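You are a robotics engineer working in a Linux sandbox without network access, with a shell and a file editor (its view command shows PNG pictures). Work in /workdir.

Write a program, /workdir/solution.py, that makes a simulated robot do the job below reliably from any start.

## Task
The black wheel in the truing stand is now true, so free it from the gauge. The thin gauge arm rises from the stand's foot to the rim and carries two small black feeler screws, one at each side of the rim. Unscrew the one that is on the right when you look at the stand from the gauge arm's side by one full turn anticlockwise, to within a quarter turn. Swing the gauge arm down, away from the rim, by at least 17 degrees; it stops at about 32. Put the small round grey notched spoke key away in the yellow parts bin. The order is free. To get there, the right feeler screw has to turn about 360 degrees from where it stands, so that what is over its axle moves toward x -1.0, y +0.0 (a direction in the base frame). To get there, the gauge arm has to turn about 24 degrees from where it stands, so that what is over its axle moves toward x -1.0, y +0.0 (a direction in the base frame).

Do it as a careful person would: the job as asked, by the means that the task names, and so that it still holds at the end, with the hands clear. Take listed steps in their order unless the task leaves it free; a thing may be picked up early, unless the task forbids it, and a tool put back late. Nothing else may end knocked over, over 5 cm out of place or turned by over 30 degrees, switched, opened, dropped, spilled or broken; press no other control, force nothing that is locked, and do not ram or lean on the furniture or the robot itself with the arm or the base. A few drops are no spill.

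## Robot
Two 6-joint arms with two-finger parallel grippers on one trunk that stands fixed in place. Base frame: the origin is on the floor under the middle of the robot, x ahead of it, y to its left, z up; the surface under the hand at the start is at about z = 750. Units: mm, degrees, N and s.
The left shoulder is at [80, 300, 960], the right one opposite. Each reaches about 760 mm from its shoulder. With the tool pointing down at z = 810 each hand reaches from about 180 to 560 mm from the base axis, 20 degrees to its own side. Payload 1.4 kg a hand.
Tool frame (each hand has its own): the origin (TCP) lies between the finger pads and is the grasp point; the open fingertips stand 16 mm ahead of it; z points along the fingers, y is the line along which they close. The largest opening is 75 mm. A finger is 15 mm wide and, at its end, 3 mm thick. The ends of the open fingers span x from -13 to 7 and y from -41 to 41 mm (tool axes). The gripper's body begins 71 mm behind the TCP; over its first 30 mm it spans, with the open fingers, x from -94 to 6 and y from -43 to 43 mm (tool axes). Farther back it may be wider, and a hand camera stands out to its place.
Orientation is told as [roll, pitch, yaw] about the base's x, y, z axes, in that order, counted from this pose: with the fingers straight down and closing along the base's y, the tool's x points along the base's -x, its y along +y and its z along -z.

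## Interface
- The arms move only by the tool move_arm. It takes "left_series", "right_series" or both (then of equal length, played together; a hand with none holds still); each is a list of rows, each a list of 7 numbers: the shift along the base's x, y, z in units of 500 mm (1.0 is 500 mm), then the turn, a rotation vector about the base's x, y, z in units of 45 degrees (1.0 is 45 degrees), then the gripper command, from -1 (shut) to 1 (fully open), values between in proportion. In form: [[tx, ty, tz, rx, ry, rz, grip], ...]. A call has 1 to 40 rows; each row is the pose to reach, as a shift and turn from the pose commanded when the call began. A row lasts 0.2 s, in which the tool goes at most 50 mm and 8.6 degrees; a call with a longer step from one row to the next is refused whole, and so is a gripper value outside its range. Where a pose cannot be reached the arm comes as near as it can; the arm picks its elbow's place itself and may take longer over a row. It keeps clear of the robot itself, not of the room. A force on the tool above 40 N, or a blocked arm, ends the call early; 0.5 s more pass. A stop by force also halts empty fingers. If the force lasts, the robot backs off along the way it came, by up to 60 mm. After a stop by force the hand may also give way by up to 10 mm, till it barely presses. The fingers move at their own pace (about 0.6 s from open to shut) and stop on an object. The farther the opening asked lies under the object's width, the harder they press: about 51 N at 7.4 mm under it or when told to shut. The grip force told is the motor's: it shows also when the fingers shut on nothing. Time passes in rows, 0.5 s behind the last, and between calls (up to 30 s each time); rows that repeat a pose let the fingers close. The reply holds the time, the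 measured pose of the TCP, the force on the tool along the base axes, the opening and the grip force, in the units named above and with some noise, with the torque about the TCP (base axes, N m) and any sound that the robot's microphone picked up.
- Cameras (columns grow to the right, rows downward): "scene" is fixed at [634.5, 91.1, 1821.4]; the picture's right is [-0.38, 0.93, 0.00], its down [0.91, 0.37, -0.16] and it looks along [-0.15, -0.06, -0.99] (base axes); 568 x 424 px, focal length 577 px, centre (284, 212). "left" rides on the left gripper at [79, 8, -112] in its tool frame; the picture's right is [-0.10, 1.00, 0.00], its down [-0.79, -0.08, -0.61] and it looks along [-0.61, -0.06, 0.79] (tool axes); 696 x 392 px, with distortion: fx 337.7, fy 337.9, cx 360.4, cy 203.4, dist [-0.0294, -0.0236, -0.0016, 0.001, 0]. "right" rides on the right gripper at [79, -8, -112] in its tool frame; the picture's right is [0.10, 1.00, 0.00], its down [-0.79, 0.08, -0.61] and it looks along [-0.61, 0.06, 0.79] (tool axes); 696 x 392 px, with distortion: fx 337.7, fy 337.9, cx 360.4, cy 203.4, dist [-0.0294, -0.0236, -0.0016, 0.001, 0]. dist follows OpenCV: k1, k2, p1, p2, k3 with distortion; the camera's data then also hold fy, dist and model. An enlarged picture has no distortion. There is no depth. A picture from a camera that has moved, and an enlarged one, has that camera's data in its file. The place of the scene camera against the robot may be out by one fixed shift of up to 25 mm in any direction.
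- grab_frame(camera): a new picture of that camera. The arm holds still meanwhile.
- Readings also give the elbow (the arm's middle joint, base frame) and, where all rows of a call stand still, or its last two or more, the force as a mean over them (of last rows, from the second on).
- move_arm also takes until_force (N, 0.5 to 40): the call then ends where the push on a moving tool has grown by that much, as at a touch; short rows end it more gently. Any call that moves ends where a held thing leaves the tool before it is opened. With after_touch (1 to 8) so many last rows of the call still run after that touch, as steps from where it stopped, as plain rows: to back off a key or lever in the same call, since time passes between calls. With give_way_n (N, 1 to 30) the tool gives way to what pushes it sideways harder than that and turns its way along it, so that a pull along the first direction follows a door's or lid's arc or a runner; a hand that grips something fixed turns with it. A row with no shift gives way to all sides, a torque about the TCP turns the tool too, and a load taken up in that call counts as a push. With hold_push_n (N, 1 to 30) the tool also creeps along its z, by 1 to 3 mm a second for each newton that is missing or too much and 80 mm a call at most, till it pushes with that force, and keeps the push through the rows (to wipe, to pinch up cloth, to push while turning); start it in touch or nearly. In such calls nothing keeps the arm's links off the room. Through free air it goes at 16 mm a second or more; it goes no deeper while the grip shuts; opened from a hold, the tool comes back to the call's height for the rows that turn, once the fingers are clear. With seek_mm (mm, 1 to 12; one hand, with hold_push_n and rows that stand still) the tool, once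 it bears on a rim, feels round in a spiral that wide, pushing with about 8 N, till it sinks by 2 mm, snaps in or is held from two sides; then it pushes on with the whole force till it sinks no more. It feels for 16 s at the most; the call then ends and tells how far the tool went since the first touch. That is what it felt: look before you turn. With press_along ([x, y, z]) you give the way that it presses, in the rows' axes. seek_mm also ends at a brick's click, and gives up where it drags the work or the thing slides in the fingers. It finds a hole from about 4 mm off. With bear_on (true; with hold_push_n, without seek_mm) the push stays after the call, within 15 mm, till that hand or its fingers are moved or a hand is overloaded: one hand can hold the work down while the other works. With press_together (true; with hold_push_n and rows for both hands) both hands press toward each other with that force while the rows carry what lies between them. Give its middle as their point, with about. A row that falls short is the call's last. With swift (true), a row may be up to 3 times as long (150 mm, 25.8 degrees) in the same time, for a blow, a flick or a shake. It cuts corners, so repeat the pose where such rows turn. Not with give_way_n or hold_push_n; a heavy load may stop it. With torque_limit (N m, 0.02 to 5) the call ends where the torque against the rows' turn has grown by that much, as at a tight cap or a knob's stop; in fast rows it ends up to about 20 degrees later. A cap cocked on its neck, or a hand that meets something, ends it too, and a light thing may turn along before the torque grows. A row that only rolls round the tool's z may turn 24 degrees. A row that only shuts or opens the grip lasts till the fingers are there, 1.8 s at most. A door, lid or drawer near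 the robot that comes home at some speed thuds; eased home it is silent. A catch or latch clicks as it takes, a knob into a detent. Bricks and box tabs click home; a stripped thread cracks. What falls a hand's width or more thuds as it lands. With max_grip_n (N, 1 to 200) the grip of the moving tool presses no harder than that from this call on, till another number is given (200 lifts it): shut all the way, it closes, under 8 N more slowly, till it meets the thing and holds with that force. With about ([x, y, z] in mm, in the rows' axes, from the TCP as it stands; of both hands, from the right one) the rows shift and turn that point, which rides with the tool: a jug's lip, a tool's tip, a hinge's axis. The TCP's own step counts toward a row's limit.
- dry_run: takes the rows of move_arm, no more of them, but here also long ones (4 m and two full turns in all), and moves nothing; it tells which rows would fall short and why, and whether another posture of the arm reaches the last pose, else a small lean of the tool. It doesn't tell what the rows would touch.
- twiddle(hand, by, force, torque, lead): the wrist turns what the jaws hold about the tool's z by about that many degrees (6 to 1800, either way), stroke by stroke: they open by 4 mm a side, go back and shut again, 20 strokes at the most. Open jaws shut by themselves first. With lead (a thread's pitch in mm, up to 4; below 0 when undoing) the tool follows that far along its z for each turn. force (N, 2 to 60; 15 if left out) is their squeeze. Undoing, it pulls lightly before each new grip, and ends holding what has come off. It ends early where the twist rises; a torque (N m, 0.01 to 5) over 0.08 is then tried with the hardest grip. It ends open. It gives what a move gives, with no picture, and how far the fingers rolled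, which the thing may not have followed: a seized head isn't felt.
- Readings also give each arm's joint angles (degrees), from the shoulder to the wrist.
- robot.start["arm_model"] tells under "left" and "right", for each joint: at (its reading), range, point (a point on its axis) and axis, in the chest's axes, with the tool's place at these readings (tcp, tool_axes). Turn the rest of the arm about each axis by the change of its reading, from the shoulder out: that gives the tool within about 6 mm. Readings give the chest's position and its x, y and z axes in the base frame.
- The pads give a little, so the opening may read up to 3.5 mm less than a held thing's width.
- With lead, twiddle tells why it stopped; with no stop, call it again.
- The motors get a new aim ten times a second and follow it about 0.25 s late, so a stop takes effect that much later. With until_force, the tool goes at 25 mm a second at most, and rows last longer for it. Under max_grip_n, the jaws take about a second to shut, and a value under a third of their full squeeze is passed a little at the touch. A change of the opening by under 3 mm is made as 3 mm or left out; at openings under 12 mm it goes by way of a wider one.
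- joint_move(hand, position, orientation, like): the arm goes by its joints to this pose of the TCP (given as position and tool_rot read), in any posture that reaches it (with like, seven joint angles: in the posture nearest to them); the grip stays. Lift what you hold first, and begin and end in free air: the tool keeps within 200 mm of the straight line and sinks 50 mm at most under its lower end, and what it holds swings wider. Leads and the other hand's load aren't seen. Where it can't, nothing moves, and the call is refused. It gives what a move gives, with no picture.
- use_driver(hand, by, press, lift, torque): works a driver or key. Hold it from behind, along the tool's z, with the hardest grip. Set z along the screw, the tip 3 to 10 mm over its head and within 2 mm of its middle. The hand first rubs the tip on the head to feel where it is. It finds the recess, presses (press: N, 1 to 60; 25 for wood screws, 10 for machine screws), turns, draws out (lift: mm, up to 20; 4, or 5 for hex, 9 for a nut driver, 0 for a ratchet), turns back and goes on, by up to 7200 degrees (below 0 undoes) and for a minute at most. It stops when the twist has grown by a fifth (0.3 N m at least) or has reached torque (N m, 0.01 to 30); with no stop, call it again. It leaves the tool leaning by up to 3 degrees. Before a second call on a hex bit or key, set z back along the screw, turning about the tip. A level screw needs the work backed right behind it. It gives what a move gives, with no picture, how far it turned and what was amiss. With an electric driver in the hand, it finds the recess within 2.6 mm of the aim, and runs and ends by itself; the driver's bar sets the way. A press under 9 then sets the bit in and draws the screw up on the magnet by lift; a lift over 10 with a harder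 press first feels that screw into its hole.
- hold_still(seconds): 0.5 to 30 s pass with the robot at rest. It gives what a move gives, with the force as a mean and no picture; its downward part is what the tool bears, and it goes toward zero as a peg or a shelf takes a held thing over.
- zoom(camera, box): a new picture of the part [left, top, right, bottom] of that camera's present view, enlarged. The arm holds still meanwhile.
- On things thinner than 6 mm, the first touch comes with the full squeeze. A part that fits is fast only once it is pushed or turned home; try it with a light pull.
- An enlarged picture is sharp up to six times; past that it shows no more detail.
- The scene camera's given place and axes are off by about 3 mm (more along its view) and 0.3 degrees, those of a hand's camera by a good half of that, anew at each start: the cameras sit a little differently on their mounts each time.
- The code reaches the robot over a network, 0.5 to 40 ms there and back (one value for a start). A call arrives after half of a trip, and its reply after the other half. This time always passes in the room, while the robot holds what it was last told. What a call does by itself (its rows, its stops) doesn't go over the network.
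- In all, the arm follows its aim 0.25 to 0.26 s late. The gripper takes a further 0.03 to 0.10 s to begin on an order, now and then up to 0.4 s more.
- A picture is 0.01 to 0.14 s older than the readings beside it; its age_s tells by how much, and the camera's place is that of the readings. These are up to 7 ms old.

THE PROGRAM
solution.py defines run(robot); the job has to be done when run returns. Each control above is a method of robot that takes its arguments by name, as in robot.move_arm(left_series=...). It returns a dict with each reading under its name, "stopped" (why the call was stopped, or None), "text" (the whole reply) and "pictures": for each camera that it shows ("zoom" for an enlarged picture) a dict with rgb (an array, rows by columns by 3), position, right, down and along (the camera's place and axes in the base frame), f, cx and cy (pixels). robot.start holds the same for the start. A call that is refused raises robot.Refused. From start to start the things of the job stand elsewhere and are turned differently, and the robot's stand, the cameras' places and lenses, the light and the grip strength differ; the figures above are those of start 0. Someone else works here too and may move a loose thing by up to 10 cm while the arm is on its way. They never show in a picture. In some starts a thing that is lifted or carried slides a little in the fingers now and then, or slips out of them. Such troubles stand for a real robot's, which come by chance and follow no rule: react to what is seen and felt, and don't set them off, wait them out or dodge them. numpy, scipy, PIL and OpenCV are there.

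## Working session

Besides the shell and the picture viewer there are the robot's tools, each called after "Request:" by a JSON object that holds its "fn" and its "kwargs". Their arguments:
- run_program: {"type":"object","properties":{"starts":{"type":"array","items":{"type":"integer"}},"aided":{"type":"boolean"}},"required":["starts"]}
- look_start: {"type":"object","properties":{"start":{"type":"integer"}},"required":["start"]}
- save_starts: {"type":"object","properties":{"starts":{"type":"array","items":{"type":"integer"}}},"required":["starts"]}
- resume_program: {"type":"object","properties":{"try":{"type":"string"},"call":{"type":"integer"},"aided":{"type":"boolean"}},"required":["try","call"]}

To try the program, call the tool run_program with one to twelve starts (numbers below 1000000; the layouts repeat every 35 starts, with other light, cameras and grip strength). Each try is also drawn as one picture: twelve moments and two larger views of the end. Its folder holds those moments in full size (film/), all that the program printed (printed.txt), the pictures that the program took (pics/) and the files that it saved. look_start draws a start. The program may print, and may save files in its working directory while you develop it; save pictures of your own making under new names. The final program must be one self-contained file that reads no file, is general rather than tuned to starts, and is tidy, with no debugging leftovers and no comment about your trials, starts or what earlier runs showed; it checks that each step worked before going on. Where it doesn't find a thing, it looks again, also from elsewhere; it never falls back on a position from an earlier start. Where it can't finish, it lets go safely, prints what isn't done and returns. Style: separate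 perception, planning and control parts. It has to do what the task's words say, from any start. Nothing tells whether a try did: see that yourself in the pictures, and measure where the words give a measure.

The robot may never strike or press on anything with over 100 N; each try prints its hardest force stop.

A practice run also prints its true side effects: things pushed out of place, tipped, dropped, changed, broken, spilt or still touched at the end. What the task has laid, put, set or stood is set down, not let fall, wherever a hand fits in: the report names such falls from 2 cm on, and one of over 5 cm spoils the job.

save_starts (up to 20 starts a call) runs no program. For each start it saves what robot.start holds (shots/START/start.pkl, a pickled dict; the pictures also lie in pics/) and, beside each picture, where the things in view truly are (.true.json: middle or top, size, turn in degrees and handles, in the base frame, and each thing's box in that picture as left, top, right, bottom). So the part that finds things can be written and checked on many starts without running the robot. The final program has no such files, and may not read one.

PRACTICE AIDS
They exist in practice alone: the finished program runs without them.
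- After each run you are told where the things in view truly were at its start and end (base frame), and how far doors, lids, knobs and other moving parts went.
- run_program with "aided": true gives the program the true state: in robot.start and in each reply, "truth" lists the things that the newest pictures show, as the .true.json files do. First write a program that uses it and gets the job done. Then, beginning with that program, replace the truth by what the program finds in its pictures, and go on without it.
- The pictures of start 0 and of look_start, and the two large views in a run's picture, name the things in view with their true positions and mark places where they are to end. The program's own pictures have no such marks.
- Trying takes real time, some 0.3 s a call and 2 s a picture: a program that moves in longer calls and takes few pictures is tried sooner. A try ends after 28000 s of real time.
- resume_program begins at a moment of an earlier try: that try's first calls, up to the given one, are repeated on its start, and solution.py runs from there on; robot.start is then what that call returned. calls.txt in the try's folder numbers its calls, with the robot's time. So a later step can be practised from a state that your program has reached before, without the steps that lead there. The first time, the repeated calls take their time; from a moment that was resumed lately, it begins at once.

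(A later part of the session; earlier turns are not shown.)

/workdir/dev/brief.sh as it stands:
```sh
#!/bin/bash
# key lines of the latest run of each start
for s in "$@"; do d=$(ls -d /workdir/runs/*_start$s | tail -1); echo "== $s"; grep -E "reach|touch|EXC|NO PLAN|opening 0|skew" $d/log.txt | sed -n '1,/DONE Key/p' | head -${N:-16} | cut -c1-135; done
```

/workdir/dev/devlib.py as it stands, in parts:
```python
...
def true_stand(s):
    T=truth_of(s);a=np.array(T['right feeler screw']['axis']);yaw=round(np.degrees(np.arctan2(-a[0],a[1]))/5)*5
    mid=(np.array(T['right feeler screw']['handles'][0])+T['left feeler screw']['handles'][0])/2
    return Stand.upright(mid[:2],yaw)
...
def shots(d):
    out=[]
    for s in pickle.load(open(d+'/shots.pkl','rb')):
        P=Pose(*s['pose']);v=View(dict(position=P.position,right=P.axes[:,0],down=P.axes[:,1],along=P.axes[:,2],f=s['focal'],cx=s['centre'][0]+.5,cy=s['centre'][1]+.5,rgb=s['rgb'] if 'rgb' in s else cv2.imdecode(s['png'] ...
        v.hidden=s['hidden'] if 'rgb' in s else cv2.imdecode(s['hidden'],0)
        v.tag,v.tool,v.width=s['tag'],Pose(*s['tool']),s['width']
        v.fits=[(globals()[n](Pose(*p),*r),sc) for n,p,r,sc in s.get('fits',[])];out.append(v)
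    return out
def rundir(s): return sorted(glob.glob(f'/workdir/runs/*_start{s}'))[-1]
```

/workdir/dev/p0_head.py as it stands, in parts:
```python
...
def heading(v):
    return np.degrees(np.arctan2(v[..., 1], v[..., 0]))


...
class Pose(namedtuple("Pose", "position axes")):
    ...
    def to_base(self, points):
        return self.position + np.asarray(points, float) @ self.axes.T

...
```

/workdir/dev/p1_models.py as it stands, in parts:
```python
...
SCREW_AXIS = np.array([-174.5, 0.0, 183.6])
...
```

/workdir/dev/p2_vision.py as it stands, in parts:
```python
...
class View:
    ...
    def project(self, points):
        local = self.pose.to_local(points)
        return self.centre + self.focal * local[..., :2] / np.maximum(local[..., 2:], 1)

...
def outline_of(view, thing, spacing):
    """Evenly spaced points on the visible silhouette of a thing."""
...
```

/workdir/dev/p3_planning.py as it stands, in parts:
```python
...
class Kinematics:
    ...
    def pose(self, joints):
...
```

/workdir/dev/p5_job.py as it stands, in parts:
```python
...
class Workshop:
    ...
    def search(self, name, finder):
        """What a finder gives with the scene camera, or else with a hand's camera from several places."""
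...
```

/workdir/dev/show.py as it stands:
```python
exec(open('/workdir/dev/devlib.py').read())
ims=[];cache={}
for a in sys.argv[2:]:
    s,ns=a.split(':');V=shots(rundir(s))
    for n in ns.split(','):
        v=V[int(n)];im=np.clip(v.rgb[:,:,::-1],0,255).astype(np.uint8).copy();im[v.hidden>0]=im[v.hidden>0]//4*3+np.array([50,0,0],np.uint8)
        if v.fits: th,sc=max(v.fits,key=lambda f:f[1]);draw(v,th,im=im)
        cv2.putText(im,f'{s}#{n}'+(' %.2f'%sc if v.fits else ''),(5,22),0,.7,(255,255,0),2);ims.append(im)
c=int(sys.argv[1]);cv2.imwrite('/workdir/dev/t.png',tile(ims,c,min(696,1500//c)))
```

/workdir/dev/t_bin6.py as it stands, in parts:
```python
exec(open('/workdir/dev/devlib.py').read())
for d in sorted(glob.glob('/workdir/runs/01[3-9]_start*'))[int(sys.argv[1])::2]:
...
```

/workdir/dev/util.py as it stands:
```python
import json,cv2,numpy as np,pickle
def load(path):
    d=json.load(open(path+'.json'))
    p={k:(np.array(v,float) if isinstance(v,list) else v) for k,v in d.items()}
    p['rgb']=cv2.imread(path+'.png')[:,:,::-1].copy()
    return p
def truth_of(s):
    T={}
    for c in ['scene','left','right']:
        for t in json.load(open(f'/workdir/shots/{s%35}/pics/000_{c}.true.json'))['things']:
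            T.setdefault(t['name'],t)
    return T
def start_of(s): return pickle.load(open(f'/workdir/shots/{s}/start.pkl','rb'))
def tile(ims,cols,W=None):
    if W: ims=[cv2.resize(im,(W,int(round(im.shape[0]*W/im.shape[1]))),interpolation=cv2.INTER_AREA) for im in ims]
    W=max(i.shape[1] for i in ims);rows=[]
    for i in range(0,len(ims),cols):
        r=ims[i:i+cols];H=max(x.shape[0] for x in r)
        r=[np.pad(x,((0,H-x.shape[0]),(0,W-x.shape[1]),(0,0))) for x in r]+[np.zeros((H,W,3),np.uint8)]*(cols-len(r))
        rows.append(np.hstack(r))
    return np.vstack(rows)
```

```bash
cd /workdir; N=40 dev/brief.sh 42 47 49; grep -E "^ *[0-9]+ (#|EXC|DONE|turned)" runs/017_start47/log.txt | cut -c1-150 | head -90
```

```text
== 42
  10 reach [407.9 147.9 766. ] [-29.4   0.1  -0. ] top [389.6 148.4 926. ] [-29.4  -1.6   0. ] room 39 margin 14
  10    skew [ 1.5  1.4 -0. ] anchor [416.2 141.  752.4] in tool [-36.8   5.4 171.8]
  10    skew [1.6 1.1 0. ] anchor [417.1 141.3 752.2] in tool [-10.6   4.9  97.9]
  10    skew [ 1.5  1.5 -0. ] anchor [416.8 140.8 751.4] in tool [-2.3  1.3 39.9]
  10 touch True [415.9 139.9 766.6]
  10 opening 0 -> 33.5 50.3
  10 EXC follow Trouble("the left arm didn't get there: stopped in row 10 (left hand): the held thing left the tool; the commanded pose
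  10 EXC attempt Trouble('the fingers missed the key')
  11 reach [400.1 149.2 766. ] [-21.6   0.1   0. ] top [379.2 156.7 926. ] [-21.6   0.7   0. ] room 40 margin 21
  12    skew [1.7 1.6 0. ] anchor [408.8 142.3 752.5] in tool [-31.1   0.4 173.4]
  12    skew [1.6 1.3 0. ] anchor [409.6 142.4 752.3] in tool [-10.7   1.4  95.4]
  12    skew [1.7 1.6 0. ] anchor [409.  142.2 751.2] in tool [-4.7  0.8 39.1]
  12 touch True [408.2 141.8 766.4]
  12 opening 0 -> 33.8 50.6
  17 reach [477.4 316.5 770.6] [6.4 5.7 0.4] top [475.6 315.8 930.6] [6.4 5.4 0.4] room 23 margin 17
  18    skew [1.5 0.1 0. ] anchor [559.8 324.8 750.7] in tool [-66.5  -1.8 185.3]
  19    skew [1.3 1.1 0. ] anchor [558.1 322.8 751.4] in tool [-54.5  -2.4 182.5]
  19    skew [1.7 1.3 0. ] anchor [558.1 322.6 750.4] in tool [-57.1  -2.  129.4]
  19 touch True [491.2 314.8 771.3]
  20    skew [ 0.6  1.  -0.1] anchor [ 610.2   -7.1 1027.2] in tool [  1.8  11.1 143.2]
  21    skew [0.4 1.1 0.1] anchor [ 609.5   -6.6 1027.8] in tool [ 0.1  2.  59. ]
  21    skew [ 0.3  1.1 -0.2] anchor [ 609.2   -6.2 1027.9] in tool [11.6  1.  20.4]
  21 opening 0 -> 18.7 50.9
  22    skew [-0.1  1.1  0.2] anchor [549.3  -6.2 945.9] in tool [10.5  2.8 16.8]
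  22    skew [0.4 1.  0.2] anchor [554.   -4.2 941.9] in tool [ 7.2  2.3 23.7]
  22 opening 0 -> 19.4 51.4
  23    skew [0.4 1.  0.2] anchor [553.9  -4.5 942.4] in tool [10.1 -0.4 19.7]
  23 opening 0 -> 19.4 51.6
  23    skew [0.4 1.1 0.1] anchor [552.8  -4.7 939.4] in tool [ 7.5 -4.7 20.9]
  23 opening 0 -> 18.4 50.9
  24    skew [0.4 1.2 0.1] anchor [552.3  -4.7 937.8] in tool [ 8.9 -2.4 20.6]
  24 opening 0 -> 19.4 50.9
  24    skew [0.4 1.1 0.1] anchor [552.3  -5.1 937.2] in tool [ 9.  -3.3 20.6]
  24 opening 0 -> 19.1 51.2
  24    skew [0.4 1.  0. ] anchor [552.2  -5.  938.6] in tool [10.8 -1.8 19. ]
  25 opening 0 -> 18.7 51.0
  25    skew [-0.   1.1  0.1] anchor [548.   -6.8 941.1] in tool [13.9  3.  18.3]
== 47
  54 reach [494.  136.8 766.3] [-50.9   3.9  -0. ] top [444.3 143.1 926.3] [-50.9   4.5  -0. ] room 22 margin 14
  54    skew [ 0.4 -0.2  0. ] anchor [496.4 142.2 749.1] in tool [-18.3  39.7 179.7]
  55    skew [ 0.7 -0.2 -0. ] anchor [496.2 146.  748.8] in tool [-8.3 19.3 97.8]
  55    skew [ 0.6 -0.1 -0. ] anchor [495.7 146.2 748.1] in tool [-2.4  5.4 41.8]
  55 touch True [493.7 144.8 766.9]
  55 opening 0 -> 33.8 59.5
  60 reach [525.4 276.8 771.4] [ 1.7  9.6 -2.5] top [517.1 276.1 931.4] [ 1.9 14.8 -2.5] room 22 margin 14
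  60    skew [-0.  -0.3 -0. ] anchor [594.9 287.1 746.7] in tool [-33.1  18.6 193.4]
  61    skew [-0.2 -0.4 -0. ] anchor [594.  286.4 746.8] in tool [-32.5  11.7 194.1]
  62    skew [-0.4 -1.2 -0. ] anchor [593.3 285.5 744.3] in tool [-46.    9.1 141.4]
  62 touch True [520.5 285.3 771.6]
  62    skew [  1.1  -2.3 -11.1] anchor [ 694.   -28.7 1011.8] in tool [ 26.8 -15.8 158.3]
  63    skew [  1.   -2.  -11.4] anchor [ 683.1  -10.8 1012.5] in tool [22.1 -1.9 59.2]
  64    skew [  0.9  -2.6 -11.3] anchor [ 676.3   -5.5 1011.8] in tool [19.3 -4.3 12.8]
  64 opening 0 -> 18.7 58.7
  64    skew [  0.3  -3.4 -10.3] anchor [617.4  -4.3 928.3] in tool [ 7.8  6.8 12.4]
  65    skew [  0.2  -2.1 -11.5] anchor [614.6  -4.4 930. ] in tool [12.   0.1 14.6]
  65 opening 0 -> 19.2 59.4
  65    skew [  0.4  -1.9 -11.3] anchor [615.   -5.  929.8] in tool [ 6.7 -3.9 19.7]
  65 opening 0 -> 19.5 58.7
  66    skew [  0.5  -1.9 -11.3] anchor [615.3  -5.  930.1] in tool [ 7.2 -6.  19.6]
  66 opening 0 -> 18.5 59.2
  66    skew [  0.5  -1.8 -11.3] anchor [614.8  -5.1 929.9] in tool [ 7.9 -5.1 18.2]
  66 opening 0 -> 19.5 59.0
  67    skew [  0.5  -1.8 -11.3] anchor [614.9  -5.7 929.9] in tool [ 8.6 -3.9 18.8]
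  67 opening 0 -> 19.5 59.3
  67    skew [  0.6  -2.1 -11.2] anchor [615.6  -6.1 930.8] in tool [10.  -0.4 17.1]
  67 opening 0 -> 19.0 58.7
  69    skew [  0.8  -2.  -10.3] anchor [619.   -6.2 929.9] in tool [10.7  5.  19. ]
== 49
   3 reach [478.4  28.4 766.1] [-139.7    0.7    0. ] top [449.1  74.1 926.1] [-139.7   -3.6    0. ] room 40 margin 14
   3    skew [ 0.8 -1.5  0. ] anchor [489.6  40.9 750.2] in tool [ -4.2  46.8 175.4]
   3    skew [ 1.4 -1.3 -0. ] anchor [489.   40.8 749.2] in tool [-8.1 29.2 96. ]
   4    skew [ 1.6 -1.2 -0. ] anchor [489.4  40.8 748.4] in tool [-0.8 10.  40.9]
   4 touch True [489.1  42.4 764.5]
   4 opening 0 -> 33.8 50.9
   9 reach [530.8 255.9 771.2] [-20.1  13.7   1.2] top [525.8 258.7 931.2] [-20.2  18.8   1.2] room 22 margin 15
  10    skew [ 1.3 -1.4 -0. ] anchor [611.4 242.2 749.2] in tool [-25.6   9.7 196. ]
  10    skew [ 0.9 -1.2 -0. ] anchor [610.  242.6 748.5] in tool [-12.2  -6.7 193.5]
  11    skew [ 0.6 -1.6  0. ] anchor [609.7 239.2 748.1] in tool [-32.   -8.9 141.1]
  11 touch True [544.1 269.3 772.8]
  12    skew [-2.7 -6.3 -0. ] anchor [ 679.4 -108.4 1012.1] in tool [ -8.   -5.9 165.6]
  13    skew [-2.6 -6.1  0.1] anchor [ 678.3 -108.2 1010.6] in tool [-0.7 -0.9 58.6]
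  13    skew [-2.5 -6.2 -0.2] anchor [ 680.9 -108.  1008. ] in tool [ 7.9 -2.5 20.8]
  13 opening 0 -> 18.6 51.2
  14    skew [-2.9 -6.4 -0.4] anchor [ 627.7 -107.5  924.4] in tool [ 7.6  0.7 16.5]
  14    skew [-2.4 -6.3  0.5] anchor [ 619.6 -107.8  930.4] in tool [16.3 -0.6 10.1]
  14 opening 0 -> 19.3 51.8
  15    skew [-2.4 -6.2  0.8] anchor [ 619.7 -108.2  931.5] in tool [10.6  5.5 14.7]
  15 opening 0 -> 19.6 51.5
  15    skew [-2.4 -6.2  0.8] anchor [ 619.3 -108.5  932.6] in tool [11.6  4.1 14.2]
  15 opening 0 -> 19.6 50.9
  16    skew [-2.4 -6.2  0.7] anchor [ 619.4 -108.9  933.5] in tool [ 9.6  4.3 14.7]
  16 opening 0 -> 18.4 51.0
  16    skew [-2.4 -6.2  0.8] anchor [ 618.7 -109.   933.2] in tool [10.4  1.8 15.2]
  16 opening 0 -> 19.3 51.3
  17    skew [-2.4 -6.2  0.8] anchor [ 619.  -109.1  933.3] in tool [10.8  5.5 15.1]
  17 opening 0 -> 19.3 51.3
  17    skew [-2.7 -6.2 -0.1] anchor [ 626.7 -109.5  928.1] in tool [ 9.6  1.4 15.1]
   2 #3 stand 0.53 knob [ 677.5  -20.5 1011.9] d [-6.5  0.4 -8. ] rot [-0.9  0.  -1.9] swing 0.1 backed 0.21
   4 #5 stand 0.00 knob [ 678.4  -21.4 1006.7] d [-30.6 -14.2 -13.2] rot [-0.3  0.1  7.7] swing 0.0 backed 0.00
   5 #6 stand 0.00 knob [ 769.4  -25.4 1023.2] d [ 16.8 -12.5   3.3] rot [-0.3 -0.   2.4] swing -0.0 backed -0.00
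   6 #7 stand 0.00 knob [ 591.7  -19.2 1024. ] d [-0.9 -6.4  4.1] rot [ 0.1 -0.   1.9] swing -0.0 backed 0.00
   7 #8 stand 0.00 knob [ 779.7   -7.2 1014.9] d [-2.8 -4.2 -5. ] rot [-0.   0.   3.1] swing -0.0 backed -0.00
   9 #9 stand 0.00 knob [ 590.8 -245.7 1018.2] d [ 1.7  9.5 -1.7] rot [ 0.  -0.1  1.3] swing -0.0 backed 0.00
  11 #11 stand 0.55 knob [ 679.3  -20.7 1008.9] d [ -4.7   0.2 -11. ] rot [-0.9  0.3 -1.8] swing 0.0 backed 0.31
  12 #13 stand 0.00 knob [ 678.4  -21.1 1005.9] d [-30.6 -13.9 -14. ] rot [-0.3  0.1  6.7] swing -0.0 backed 0.00
  14 #14 stand 0.00 knob [ 767.7  -25.4 1025.4] d [ 15.1 -12.5   5.5] rot [-0.3 -0.1  2.4] swing -0.0 backed -0.00
  15 #15 stand 0.00 knob [ 593.   -19.3 1023. ] d [ 0.4 -6.5  3.1] rot [ 0.1 -0.   3.5] swing -0.0 backed 0.00
  16 #16 stand 0.00 knob [ 781.2   -7.1 1016.6] d [-1.3 -4.1 -3.3] rot [0.1 0.  2.9] swing 0.0 backed 0.00
  17 #17 stand 0.00 knob [ 590.8 -245.8 1018.7] d [ 1.8  9.4 -1.2] rot [-0.  0.  1.] swing -0.0 backed 0.00
  20 #19 stand 0.00 knob [ 144.    35.5 1002.1] d [-19.1   1.2 -17.8] rot [-2.4  4.  -4. ] swing 0.0 backed 0.00
  21 #20 stand 0.00 knob [ 212.1   82.3 1021.9] d [12.7 -0.9  2.1] rot [-2.9 -1.7  2.2] swing 0.0 backed -0.00
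  22 #21 stand 0.00 knob [ 163.3  107.6 1010.1] d [ 0.2 -6.7 -9.7] rot [-1.4  3.1  1.6] swing 0.0 backed -0.00
  23 #22 stand 0.00 knob [ 216.8   22.1 1009.2] d [  4.1   0.1 -10.7] rot [ 0.9  2.1 -0.9] swing 0.0 backed -0.00
  25 #23 stand 0.00 knob [ 212.5  -14.6 1013.2] d [ 3.7 -3.  -6.7] rot [-0.8  0.8  0.9] swing 0.0 backed -0.00
  26 #24 stand 0.00 knob [ 168.   165.9 1011.4] d [ 20.9 -12.4  -8.4] rot [-1.6 -1.3 -0.2] swing 0.0 backed -0.00
  28 #26 stand 0.00 knob [ 389.2  128.6 1006.4] d [  2.6   2.7 -13.5] rot [1.5 0.6 5.4] swing -0.0 backed -0.00
  29 #27 stand 0.00 knob [ 282.9  449.6 1019.1] d [ 8.9  0.8 -0.8] rot [-5.6 -0.4  2.9] swing -0.0 backed -0.00
  31 #28 stand 0.00 knob [ 330.8  442.1 1020.4] d [-5.5 -1.1  0.6] rot [ 1.4 -6.5  1.6] swing -0.0 backed 0.00
  32 #29 stand 0.00 knob [ 270.3  270.9 1004. ] d [  5.7 -12.3 -15.8] rot [-1.6  1.4  0.9] swing -0.0 backed -0.00
  33 #30 stand 0.00 knob [ 235.4  253.4 1011. ] d [11.8 -5.8 -8.9] rot [-2.1 -1.4 -2.8] swing -0.0 backed -0.00
  35 #31 stand 0.00 knob [ 374.3   61.1 1034. ] d [-13.2   4.5  14.2] rot [-1.6  7.4  2.2] swing -0.0 backed -0.00
  37 #33 stand 0.00 knob [ 279.1  301.  1027.5] d [0.6 0.1 7.6] rot [ 3.9 -1.7  4.2] swing -0.0 backed -0.00
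  38 #34 stand 0.00 knob [243.5 376.4 999.3] d [  6.  -10.7 -20.6] rot [-2.7  1.  11.8] swing -0.0 backed -0.00
  39 #35 stand 0.00 knob [ 216.4  356.2 1029.3] d [ 1.8 10.5  9.4] rot [ 2.   0.1 -0.5] swing -0.0 backed -0.00
  40 #36 stand 0.00 knob [ 218.7  338.4 1017.2] d [ 4.2  5.5 -2.7] rot [-3.8  1.1  1.5] swing 0.0 backed -0.00
  42 #37 stand 0.00 knob [ 333.2  368.5 1012.9] d [ 2.7 11.6 -7. ] rot [ 0.   5.6 12.2] swing -0.0 backed -0.00
  43 #38 stand 0.00 knob [ 322.6  370.5 1017.9] d [ 14.4 -10.   -2. ] rot [ 3.2  0.2 -6.7] swing 0.0 backed -0.00
  45 #40 stand 0.63 knob [ 675.3  -44.6 1015.1] d [12.8 -1.6 -4.8] rot [-0.7 -5.   4.9] swing 0.0 backed 0.25
  47 #42 stand 0.00 knob [ 809.7 -117.5  994.6] d [-11.4 -14.3 -25.3] rot [ 0.6  5.  -0.3] swing 0.0 backed -0.00
  48 #43 stand 0.00 knob [ 871.7 -124.2 1023.9] d [2.6 3.  4. ] rot [-1.4  0.4 -4.1] swing -0.0 backed 0.00
  50 #44 stand 0.32 knob [ 709.1  -61.9 1009.9] d [-29.  -32.4 -10. ] rot [ 6.5  1.  16.9] swing 0.0 backed -0.06
  51 #46 stand 0.00 knob [ 361.4 -261.3 1001.3] d [ 11.2  -9.5 -18.6] rot [-1.6 -6.4  0.7] swing -0.0 backed 0.00
  53 #47 stand 0.00 knob [ 378.6 -308.6 1009.3] d [  2.6   4.1 -10.5] rot [-2.  -2.1 -1.2] swing 0.0 backed -0.00
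  53 #49 bin 0.989 [598.5 282.3 746.8] yaw -88.2 d [ 3.8  2.4 -3.2] rot [  -0.    -0.2 -180. ]
  54 #52 key 0.92 [494.7 136.  761.3] d [-3.8 -1.5 11.3] rot [ 0. -0.  0.]
  54 #54 key 0.95 [495.3 141.2 748.8] d [-0.4 -0.2 -1.2] rot [-0.3  0.4 -0. ]
  55 #56 key 0.95 [496.1 145.5 748.8] d [-0.3  0.3 -0.4] rot [-0.3  0.1 -0. ]
  55 #58 key 0.96 [495.7 146.2 748.2] d [-0.5  0.3 -0.6] rot [ 0.1 -0.1 -0. ]
  60 #59 bin 0.994 [594.4 289.  746.6] yaw -91.5 d [-4.1  6.7 -3.4] rot [ 0.6  0.2 -3.3]
  61 #60 bin 0.991 [593.7 287.  746.7] yaw -91.7 d [-1.2 -0.1  0.1] rot [ 0.2  0.1 -0.2]
  62 #61 bin 0.988 [591.6 286.1 743.2] yaw -91.9 d [-2.4 -0.3 -3.6] rot [ 0.3  0.8 -0.1]
  62 #63 key 0.98 [527.4 283.4 752.4] d [-1.3 -0.6  2.4] rot [ 0.  -1.3  0. ]
  62 DONE KeyErrand
  62 #64 stand 0.84 knob [ 673.4   -6.  1004.9] d [ -2.1  38.4 -15. ] rot [-1.8  1.8 11.1] swing 0.1 backed 0.19
  63 #66 stand 0.83 knob [ 682.9  -10.6 1012.8] d [-11.1  18.1   1. ] rot [ 0.1 -0.2  0.3] swing 0.1 backed 0.11
  64 #68 stand 0.90 knob [ 676.3   -5.5 1011.7] d [-6.9  5.3 -0.8] rot [-0.1  0.6 -0.1] swing 0.4 backed -0.58
  64 #70 stand 0.76 knob [617.8  -4.5 928.2] d [ -3.7 -13.6  -2.3] rot [ 0.3  1.  -1. ] swing 24.8 backed -0.19
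  64 turned 8.8 swing 24.8
  65 #72 stand 0.90 knob [614.2  -4.3 930.2] d [-3.2  0.1  2. ] rot [ 0.5 -1.2  1.2] swing 23.4 backed -0.04
  65 turned 70.3 swing 22.1
  65 #74 stand 0.90 knob [615.1  -5.  929.8] d [-1.6  0.  -5.4] rot [-0.1 -0.3 -0.3] swing 23.2 backed 0.25
  65 turned 132.1 swing 21.6
  66 #76 stand 0.90 knob [615.2  -5.  930.1] d [-2.5  0.8 -5.9] rot [-0. -0.  0.] swing 23.1 backed 0.37
  66 turned 193.1 swing 21.9
  66 #78 stand 0.89 knob [614.8  -5.1 929.9] d [-2.5  0.5 -5.1] rot [ 0. -0. -0.] swing 23.1 backed 0.55
  66 turned 253.9 swing 21.7
  67 #80 stand 0.88 knob [614.9  -5.7 929.9] d [-2.3  0.2 -5.6] rot [ 0.  0. -0.] swing 23.1 backed 0.73
  67 turned 314.9 swing 21.7
  67 #82 stand 0.82 knob [615.6  -6.1 930.7] d [-1.7  0.3 -4.7] rot [-0.2  0.2 -0.1] swing 23.2 backed 0.93
  69 #84 stand 0.72 knob [619.3  -6.3 929.9] d [ 1.8  0.4 -5.5] rot [-0.1 -0.2 -0.9] swing 23.3 backed 0.90
  69 turned 361.3 swing 23.3
  69 DONE GaugeErrand
```

```bash
cd /workdir; sed -n '/DONE Key/,$p' runs/017_start49/log.txt | cut -c1-160 | grep -vE "knobplan|skew" | head -130
```

```text
  11 DONE KeyErrand
  11    l t68 23 at [  60.8  570.5 1041. ] miss [0.8 0.5 1. ] 0.4 w 43.7 F [0.  2.6 2.3]
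  11 opening 50.0 -> 49.9 0.1
  11    r t75 22 at [ 572.3 -221.4 1069.3] miss [ 0.7 -0.3  1.2] 0.4 w 49.9 F [ 2.9 -1.7  0.9]
  12 #34 stand 0.55 knob [ 673.7 -105.9 1004. ] d [ 20.3  16.5 -15.9] rot [ 1.7  6.2 -0.2] swing -0.1 backed 0.32
  12 #36 stand 0.86 knob [ 672.3 -106.5 1003.6] d [ 18.8  15.9 -16.3] rot [1.7 6.6 0. ] swing 0.0 backed -0.02
  12    r t78 5 at [ 643.9 -150.3 1032.4] miss [-1.1 -1.3  0. ] 0.4 w 49.9 F [-2.1 -1.2  1.6]
  13 #38 stand 0.89 knob [ 678.5 -108.3 1010.7] d [-0.9  0.  -1.4] rot [-0.1 -0.2 -0.1] swing 0.0 backed -0.17
  13    r t80 3 at [ 672.9 -128.5 1012.1] miss [-0.1 -1.   0.7] 0.2 w 49.9 F [-8.2 -0.2  1.2]
  13 #40 stand 0.85 knob [ 680.8 -108.  1007.9] d [ 2.5  0.2 -2.7] rot [-0.1  0.1  0.3] swing 0.1 backed 0.00
  13    r t82 3 at [ 675.  -112.5 1007.6] miss [-0.6 -0.1 -1.9] 0.6 w 49.9 F [ 2.5 -0.7  0.5]
  13    settled [-0.2  0.3  2. ]
  13 opening 0 -> 18.6 51.2
  13    r t89 12 at [ 622.1 -109.7  926.9] miss [ 6.5 -1.5  6.5] 1.8 w 18.6 F [3.  0.4 1.8]
  13    insisted [ 4.  -1.7  1.2] lead [ -8.8   2.9 -16.5] [5.1, 1.1, 2.7]
  13    relaxed [ 620.7 -110.2  922.2]
  13 opening 50.0 -> 49.7 0.1
  13    r t94 1 at [ 620.9 -124.2  921.9] miss [0.3 0.7 0.7] 0.2 w 49.7 F [ 0.7 -0.2  1.6]
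  14 #42 stand 0.83 knob [ 627.7 -107.5  924.4] d [ 4.5 -3.7 -0.4] rot [0.3 0.3 0.2] swing 23.3 backed 0.21
  14 turned 1.6 swing 23.3
  14    r t97 10 at [ 623.2 -126.2  926.3] miss [-1.   0.8 -1.5] 0.2 w 49.7 F [-7.1  0.1  0.2]
  14 #44 stand 0.91 knob [ 619.9 -107.7  930.3] d [-7.8 -0.2  5.9] rot [-0.4 -0.2 -1. ] swing 22.7 backed -0.00
  14    r t99 3 at [ 615.9 -112.4  932.9] miss [-0.2 -0.2 -1.7] 0.3 w 49.7 F [ 6.1 -0.1 -0.8]
  14    settled [ 0.  -0.4  1.3]
  14 opening 0 -> 19.3 51.8
  14    r t106 13 at [ 619.3 -113.2  923. ] miss [ 6.1 -1.2 -4.7] 2.9 w 18.4 F [-0.5  1.3  1.6]
  14    relaxed [ 619.8 -113.1  922.9]
  14 opening 50.0 -> 50.4 0.0
  14    r t109 1 at [ 620.2 -126.9  922.3] miss [0.5 1.3 0.3] 0.0 w 50.4 F [-0.9  0.2  1.8]
  14 turned 58.7 swing 23.3
  14    r t112 11 at [ 613.6 -126.1  929.8] miss [-1.5  1.  -1.5] 0.4 w 50.4 F [-9.8  0.2 -0.6]
  15 #46 stand 0.91 knob [ 619.8 -108.2  931.5] d [ 1.3 -0.6  3.8] rot [ 0.  -0.1 -0.3] swing 22.3 backed 0.20
  15    r t114 2 at [ 614.8 -113.1  933.2] miss [-1.6 -0.4 -2.6] 0.3 w 50.4 F [-0.6 -0.3 -1.4]
  15    settled [ 0.8 -0.4  0.5]
  15 opening 0 -> 19.6 51.5
  15    r t120 13 at [ 621.5 -114.6  924.6] miss [ 7.7 -2.1 -5.5] 3.4 w 19.6 F [-0.7  2.7  2.5]
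  15    relaxed [ 622.2 -114.3  924.6]
  15 opening 50.0 -> 49.5 0.1
  15    r t124 1 at [ 621.  -128.4  923. ] miss [-0.5  0.9 -0.5] 0.2 w 49.5 F [0.6 0.4 1.8]
  15 turned 116.1 swing 22.7
  15    r t126 10 at [ 614.8 -126.6  930.9] miss [-0.8  0.9 -2.4] 0.4 w 49.5 F [-4.8  0.4  0.5]
  15 #48 stand 0.92 knob [ 619.3 -108.5  932.6] d [ 0.4 -0.4  2.9] rot [ 0.  -0.1  0. ] swing 21.9 backed 0.28
  15    r t128 2 at [ 614.7 -113.8  934.1] miss [-1.3 -0.9 -2.9] 0.5 w 49.5 F [-5.8  0.   0.3]
  15    settled [ 0.2 -0.4 -0.5]
  15 opening 0 -> 19.6 50.9
  15    r t134 13 at [ 621.4 -114.9  925.1] miss [ 7.2 -1.8 -5.8] 3.2 w 19.1 F [1.7 1.5 1.3]
  15    relaxed [ 622.1 -115.8  924.6]
  15 opening 50.0 -> 50.1 0.1
  15    r t137 1 at [ 621.6 -129.3  923.6] miss [ 0.4  0.4 -0.4] 0.2 w 50.1 F [1.5 0.4 1.3]
  15 turned 173.5 swing 22.4
  15    r t139 10 at [ 613.8 -126.1  933.1] miss [-1.3  1.7 -1.2] 0.4 w 50.1 F [-6.9  0.3  0.7]
  16 #50 stand 0.91 knob [ 619.4 -108.9  933.5] d [ 1.  -0.5  2.8] rot [-0.   0.1  0.1] swing 21.8 backed 0.44
  16    r t141 2 at [ 614.3 -113.7  936.8] miss [-1.8 -0.3 -1.1] 0.3 w 50.1 F [-6.9 -0.1  0.5]
  16    settled [-1.8 -0.1 -2.8]
  16 opening 0 -> 18.4 51.0
  16    r t148 13 at [ 621.7 -115.1  925.1] miss [ 6.4 -1.9 -5.6] 3.4 w 18.4 F [1.4 1.9 0.9]
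  16    relaxed [ 622.2 -115.1  924.9]
  16 opening 50.0 -> 50.4 0.1
  16    r t152 1 at [ 621.4 -128.8  923.1] miss [-0.7  1.1 -0.9] 0.3 w 50.4 F [0.3 1.1 1.2]
  16 turned 230.7 swing 22.1
  16    r t154 10 at [ 615.2 -127.1  934.1] miss [-0.4  1.2 -1.8] 0.4 w 50.4 F [-2.8  1.4  0.7]
  16 #52 stand 0.90 knob [ 618.7 -109.   933.2] d [-0.2 -0.1  0.8] rot [ 0.  0. -0.] swing 21.9 backed 0.61
  16    r t156 2 at [ 615.7 -114.   937.2] miss [ 0.4 -0.6 -0.3] 0.2 w 50.4 F [ 5.2  0.  -1.3]
  16    settled [ 0.4 -0.6 -0.3]
  16 opening 0 -> 19.3 51.3
  16    r t161 13 at [ 619.6 -115.4  925.6] miss [ 6.3 -1.9 -5.8] 2.9 w 18.4 F [1.6 1.3 0.4]
  16    relaxed [ 620.1 -115.4  925.3]
  16 opening 50.0 -> 50.4 0.0
  16    r t164 1 at [ 619.7 -129.2  924.6] miss [-0.2  1.   0.1] 0.1 w 50.4 F [0.5 0.1 1.4]
  16 turned 288.0 swing 22.5
  16    r t167 10 at [ 612.7 -127.3  931.7] miss [-1.5  1.  -2.6] 0.5 w 50.4 F [-5.1  0.2  0.4]
  17 #54 stand 0.88 knob [ 619.  -109.1  933.3] d [ 1.4 -0.3  2.6] rot [ 0. -0. -0.] swing 21.8 backed 0.81
  17    r t168 2 at [ 614.7 -114.5  938.5] miss [-1.  -0.9  0.8] 0.4 w 50.4 F [-5.5 -1.6 -1.3]
  17    settled [-0.1  0.7  0.1]
  17 opening 0 -> 19.3 51.3
  17    r t174 13 at [ 621.3 -113.9  926.9] miss [ 8.4 -1.7 -5.4] 3.6 w 19.3 F [2.7 1.2 2.1]
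  17    relaxed [ 621.7 -113.7  926.5]
  17 opening 50.0 -> 50.4 0.0
  17    r t177 1 at [ 621.6 -126.6  925.5] miss [ 0.1  1.9 -0.1] 0.3 w 50.4 F [0.3 0.4 2.4]
  17 #56 stand 0.80 knob [ 626.4 -109.5  928.2] d [ 8.3 -0.5 -3.2] rot [0.2 0.1 0.9] swing 22.1 backed 1.27
  17 turned 345.6 swing 22.1
  17    r t180 9 at [ 557.9 -208.3  991.4] miss [ 0.3  0.8 -0.8] 0.3 w 50.4 F [-2.5  2.  -0.5]
  17 DONE GaugeErrand
  17    r t185 22 at [  59.2 -569.1 1041.8] miss [-0.8  0.9  1.8] 0.2 w 50.4 F [-0.3 -2.9  0.7]
```

```bash
cd /workdir/dev; python show.py 2 47:2,3,4,40; cat devlib.py
```

```text
import sys,os,time,glob
sys.path.insert(0,'/workdir/dev')
from util import *
for f in sorted(glob.glob('/workdir/dev/p[0-9]_*.py')): exec(compile(open(f).read(),f,'exec'))
np.set_printoptions(precision=1,suppress=True,linewidth=170)
def draw(view,thing,col=(0,255,0),im=None):
    if im is None:
        im=np.clip(view.rgb[:,:,::-1],0,255).astype(np.uint8).copy(); im[view.hidden>0]=im[view.hidden>0]//2+np.array([60,0,0],np.uint8)
    for u in outline_of(view,thing,4).pixels: cv2.circle(im,tuple(np.round(u*8).astype(int)),5,col,-1,cv2.LINE_AA,3)
    return im
def true_stand(s):
    T=truth_of(s);a=np.array(T['right feeler screw']['axis']);yaw=round(np.degrees(np.arctan2(-a[0],a[1]))/5)*5
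    mid=(np.array(T['right feeler screw']['handles'][0])+T['left feeler screw']['handles'][0])/2
    return Stand.upright(mid[:2],yaw)
CAM={'left':(np.array([79,8,-112.]),np.array([[-.1,1,0],[-.79,-.08,-.61],[-.61,-.06,.79]]).T),'right':(np.array([79,-8,-112.]),np.array([[.1,1,0],[-.79,.08,-.61],[-.61,.06,.79]]).T)}
def tool_of(pic,h):
    v=View(pic);u,_,vt=np.linalg.svd(CAM[h][1]);R=v.pose.axes@(u@vt).T
    return Pose(v.pose.position-R@CAM[h][0],R)
def undist(p):
    K=np.array([[p['f'],0,p['cx']-.5],[0,p['fy'],p['cy']-.5],[0,0,1]]);K2=K.copy();K2[1,1]=p['f']
    q=dict(p);q['rgb']=cv2.undistort(np.asarray(p['rgb']),K,np.array(p['dist'],float),None,K2);return q
def toolpose(r,h): return Pose(np.array(r[h+'_position'],float),Rotation.from_euler('xyz',r[h+'_tool_rot'],degrees=True).as_matrix()@TOOL_DOWN)
def true_bin(s): T=truth_of(s)['yellow parts bin'];return Bin.at(T['centre'],T['yaw'])
def shots(d):
    out=[]
    for s in pickle.load(open(d+'/shots.pkl','rb')):
        P=Pose(*s['pose']);v=View(dict(position=P.position,right=P.axes[:,0],down=P.axes[:,1],along=P.axes[:,2],f=s['focal'],cx=s['centre'][0]+.5,cy=s['centre'][1]+.5,rgb=s['rgb'] if 'rgb' in s else cv2.imdecode(s['png'],1)))
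        v.hidden=s['hidden'] if 'rgb' in s else cv2.imdecode(s['hidden'],0)
        v.tag,v.tool,v.width=s['tag'],Pose(*s['tool']),s['width']
        v.fits=[(globals()[n](Pose(*p),*r),sc) for n,p,r,sc in s.get('fits',[])];out.append(v)
    return out
def rundir(s): return sorted(glob.glob(f'/workdir/runs/*_start{s}'))[-1]
```

View /workdir/dev/t.png

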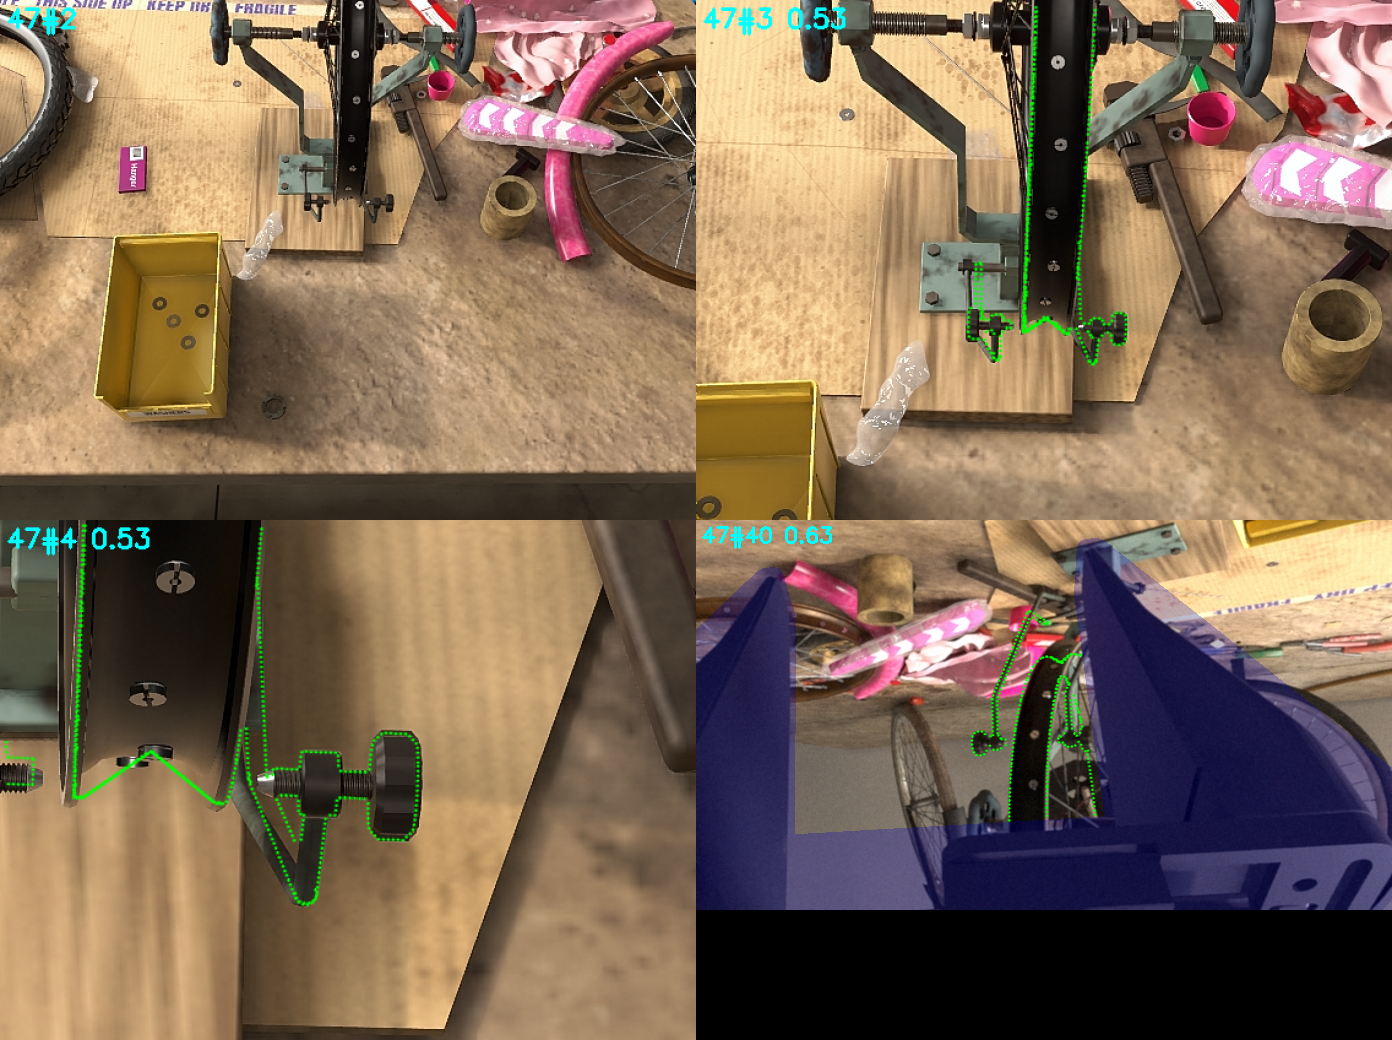

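```bash
cd /workdir/dev; cat util.py | head -40; grep -h "skew" ../runs/01[4-7]_start*/log.txt | awk '{print}' | python -c "
import sys,re,numpy as np
v=[]
for l in sys.stdin:
    m=re.search(r'skew \[(.*?)\] anchor \[(.*?)\]',l);s=np.array(m.group(1).split(),float);a=np.array(m.group(2).split(),float)
    if a[2]>850: v.append(s)
v=np.array(v);print(len(v),np.percentile(np.abs(v[:,2]),[50,80,90,95,99]))
"; for d in ../runs/01[4-7]_start*; do echo $d $(grep -m1 " stand " $d/log.txt | cut -c1-100); done; cat ../runs/017_start47/printed.txt; ls ../runs/017_start47
```

```text
import json,cv2,numpy as np,pickle
def load(path):
    d=json.load(open(path+'.json'))
    p={k:(np.array(v,float) if isinstance(v,list) else v) for k,v in d.items()}
    p['rgb']=cv2.imread(path+'.png')[:,:,::-1].copy()
    return p
def truth_of(s):
    T={}
    for c in ['scene','left','right']:
        for t in json.load(open(f'/workdir/shots/{s%35}/pics/000_{c}.true.json'))['things']:
            T.setdefault(t['name'],t)
    return T
def start_of(s): return pickle.load(open(f'/workdir/shots/{s}/start.pkl','rb'))
def tile(ims,cols,W=None):
    if W: ims=[cv2.resize(im,(W,int(round(im.shape[0]*W/im.shape[1]))),interpolation=cv2.INTER_AREA) for im in ims]
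    W=max(i.shape[1] for i in ims);rows=[]
    for i in range(0,len(ims),cols):
        r=ims[i:i+cols];H=max(x.shape[0] for x in r)
        r=[np.pad(x,((0,H-x.shape[0]),(0,W-x.shape[1]),(0,0))) for x in r]+[np.zeros((H,W,3),np.uint8)]*(cols-len(r))
        rows.append(np.hstack(r))
    return np.vstack(rows)
332 [ 1.4   2.48  3.09  5.38 11.3 ]
../runs/014_start37 1 #2 stand 0.88 knob [ 540.1 403.1 1031.6] d [-12.3 -16.2 11.7] rot [-0. -0. -3.1] swing -0.0
../runs/014_start40 1 #3 stand 0.73 knob [ 625.4 -8.1 1014.8] d [-2.6 -3.1 -5.1] rot [-0.3 0.5 0. ] swing 0.0 bac
../runs/014_start44 2 #3 stand 0.70 knob [ 664.1 -66.6 1008.9] d [ -3.9 -5.7 -11. ] rot [ 0.1 -0.2 0.2] swing 0.0
../runs/014_start48 1 #3 stand 0.89 knob [ 659. 4.5 1023.9] d [ -9. -14.5 4.1] rot [-0.5 0.7 0.1] swing 0.0
../runs/014_start50 1 #3 stand 0.88 knob [ 717.2 -100.1 1018.6] d [-10.2 0.7 -1.3] rot [-0.5 0.3 -4.1] swing 0.0
../runs/014_start52 1 #2 stand 0.72 knob [ 710.2 -68.8 1013.6] d [ 2.2 0.1 -6.3] rot [-0.3 0.1 0.1] swing 0.0 bac
../runs/014_start58 1 #3 stand 0.87 knob [ 708.9 -47.5 1024.3] d [-7.1 -2.6 4.4] rot [-0.4 0.6 -0.2] swing 0.0 bac
../runs/014_start62 2 #3 stand 0.65 knob [ 673. -14.4 1013.6] d [-3. -1.5 -6.3] rot [ 0.1 0.1 -0.1] swing -0.0 ba
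../runs/015_start39 1 #3 stand 0.89 knob [ 672.4 -55.1 1029.5] d [-7. -2.2 9.6] rot [-0.6 0.2 -3.7] swing -0.0 ba
../runs/015_start41 1 #3 stand 0.67 knob [ 681.5 -112.4 1016.5] d [-2.5 -3.5 -3.4] rot [-0. 0. 0.1] swing 0.0 bac
../runs/015_start57 1 #3 stand 0.68 knob [ 667.6 -24.1 1008.1] d [ -0.4 -3.2 -11.8] rot [ 0.1 0.2 -0.1] swing 0.0
../runs/015_start61 1 #3 stand 0.72 knob [ 664.2 -19.2 1010.8] d [ 4.2 1.8 -9.1] rot [-0.3 0.1 -0.3] swing 0.0 bac
../runs/015_start83 1 #3 stand 0.87 knob [ 649.4 -5.4 1027.4] d [-2.6 7.5 7.5] rot [-0.2 0.9 0.1] swing 0.0 bac
../runs/015_start85 2 #3 stand 0.00 knob [ 710.9 -96.7 1023.4] d [ 1.9 -17.5 3.5] rot [0. 0. 0.7] swing 0.0 bac
../runs/015_start87 1 #3 stand 0.89 knob [ 724.4 -67. 1018.9] d [-7.6 2. -1. ] rot [-0.7 0.3 -0. ] swing 0.0 bac
../runs/016_start57 2 #3 stand 0.67 knob [ 668.1 -24.6 1006.4] d [ 0.1 -3.7 -13.5] rot [ 0.1 0.2 -0.1] swing 0.0
../runs/016_start66 1 #3 stand 0.69 knob [ 656.8 -54.7 1016. ] d [-3.2 -1.8 -3.9] rot [0.2 0.1 0.1] swing -0.0 backe
../runs/016_start83 2 #3 stand 0.86 knob [ 650. -5.9 1026. ] d [-2. 7. 6.1] rot [-0.2 0.8 0.2] swing 0.0 bac
../runs/016_start85 2 #3 stand 0.00 knob [ 711.5 -97. 1019.3] d [ 2.5 -17.8 -0.6] rot [-0.1 0. -4.1] swing -0.0
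../runs/016_start87 1 #3 stand 0.89 knob [ 724.1 -67.1 1017.4] d [-7.9 1.9 -2.5] rot [-0.6 0.3 -0. ] swing 0.0 bac
../runs/017_start36 1 #3 stand 0.87 knob [ 652.4 -59.5 1024.5] d [-11. 1.3 4.6] rot [-0.4 0.3 -3.9] swing 0.0
../runs/017_start38 2 #3 stand 0.65 knob [ 681.3 -62.2 1007.2] d [ 5.3 -1.2 -12.7] rot [ 0.2 -0.1 0.6] swing 0.0
../runs/017_start42 1 #3 stand 0.68 knob [ 604.2 -10.8 1015.4] d [ 0.2 2.1 -4.5] rot [ 0.6 -0.1 -0.2] swing -0.0 ba
../runs/017_start43 2 #3 stand 0.93 knob [ 660.7 -122.5 1023.3] d [0.7 2.5 3.5] rot [-0.5 0.5 -0. ] swing 0.0 backed
../runs/017_start45 1 #3 stand 0.81 knob [ 620.9 -101.9 1025. ] d [-7.1 -1. 5.1] rot [-0.1 0.4 -0.2] swing 0.0 bac
../runs/017_start46 2 #3 stand 0.66 knob [ 660. -73.6 1006.2] d [ -8. -4.7 -13.7] rot [-0. 0.3 -0.2] swing 0.0
../runs/017_start47 2 #3 stand 0.53 knob [ 677.5 -20.5 1011.9] d [-6.5 0.4 -8. ] rot [-0.9 0. -1.9] swing 0.1 bac
../runs/017_start49 1 #3 stand 0.73 knob [ 653.4 -122.2 1029.3] d [-6.6 -5.3 9.4] rot [-0.2 0. -0. ] swing 0.0 bac
../runs/017_start51 1 #3 stand 0.70 knob [616.7 -1.5 997.9] d [ 4.7 11.5 -22. ] rot [ 0.1 0.4 -0.2] swing 0.0 bac
../runs/017_start57 1 #3 stand 0.68 knob [ 667.6 -24.1 1008.1] d [ -0.4 -3.2 -11.8] rot [ 0.1 0.1 -0.1] swing 0.0
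pics 86 cpu 70 []
calls.txt
film
film.png
log.txt
pics
printed.txt
shots.pkl
solution.py
```

```bash
cd /workdir/dev; cat > t_cmp.py <<'E'
exec(open('/workdir/dev/devlib.py').read())
ims=[]
for s in (47,38,46,57,43,36):
    V=shots(rundir(s));v=V[3];th,sc=v.fits[0]
    T=true_stand(s);print(s,sc,'true knob',T.knob,'yaw',heading(T.axis)-90,'fit',th.knob,heading(th.axis)-90, [ (n,np.round(t['centre'],1)) for n,t in truth_of(s).items() if 'feeler' in n or 'wheel' in n][:3])
    c=v.project(th.pose.to_base(SCREW_AXIS+[30,0,0]));k=4
    x0,y0=int(c[0]-85),int(c[1]-70)
    im=cv2.resize(np.clip(v.rgb[y0:y0+125,x0:x0+170,::-1],0,255).astype(np.uint8),None,fx=k,fy=k,interpolation=cv2.INTER_CUBIC)
    for u in outline_of(v,th,2).pixels: cv2.circle(im,tuple(np.round(((u-[x0,y0]+.5)*k-.5)*8).astype(int)),8,(0,255,0),-1,cv2.LINE_AA,3)
    cv2.putText(im,f'{s} {sc:.2f}',(5,22),0,.7,(255,255,0),2);ims.append(im)
cv2.imwrite('t.png',tile(ims,2))
E
python t_cmp.py
```

```text
47 0.5302776 true knob [ 663.5   -8.9 1019.9] yaw 0.0 fit [ 677.5  -20.5 1011.9] -1.8979216805209091 [('right feeler screw', array([ 664.,   -7., 1020.])), ('left feeler screw', array([ 663.,   87., 1025.]))]
38 0.6479938 true knob [ 663.5  -58.9 1019.9] yaw 0.0 fit [ 681.3  -62.2 1007.2] 0.5795513756014401 [('right feeler screw', array([ 664.,  -57., 1020.])), ('left feeler screw', array([ 663.,   37., 1025.]))]
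46 0.65974665 true knob [ 663.5  -58.9 1019.9] yaw 0.0 fit [ 660.   -73.6 1006.2] -0.17760406716445232 [('right feeler screw', array([ 664.,  -57., 1020.])), ('left feeler screw', array([ 663.,   37., 1025.]))]
57 0.68467164 true knob [ 663.5   -8.9 1019.9] yaw 0.0 fit [ 667.6  -24.1 1008.1] -0.1321493365111337 [('right feeler screw', array([ 664.,   -7., 1020.])), ('left feeler screw', array([ 663.,   87., 1025.]))]
43 0.92622536 true knob [ 663.5 -108.9 1019.9] yaw 0.0 fit [ 660.7 -122.5 1023.3] -0.05623271816480724 [('right feeler screw', array([ 664., -107., 1020.])), ('left feeler screw', array([ 663.,  -13., 1025.]))]
36 0.8670888 true knob [ 663.5  -58.9 1019.9] yaw 0.0 fit [ 652.4  -59.5 1024.5] 0.04960906071045201 [('right feeler screw', array([ 664.,  -57., 1020.])), ('left feeler screw', array([ 663.,   37., 1025.]))]
```

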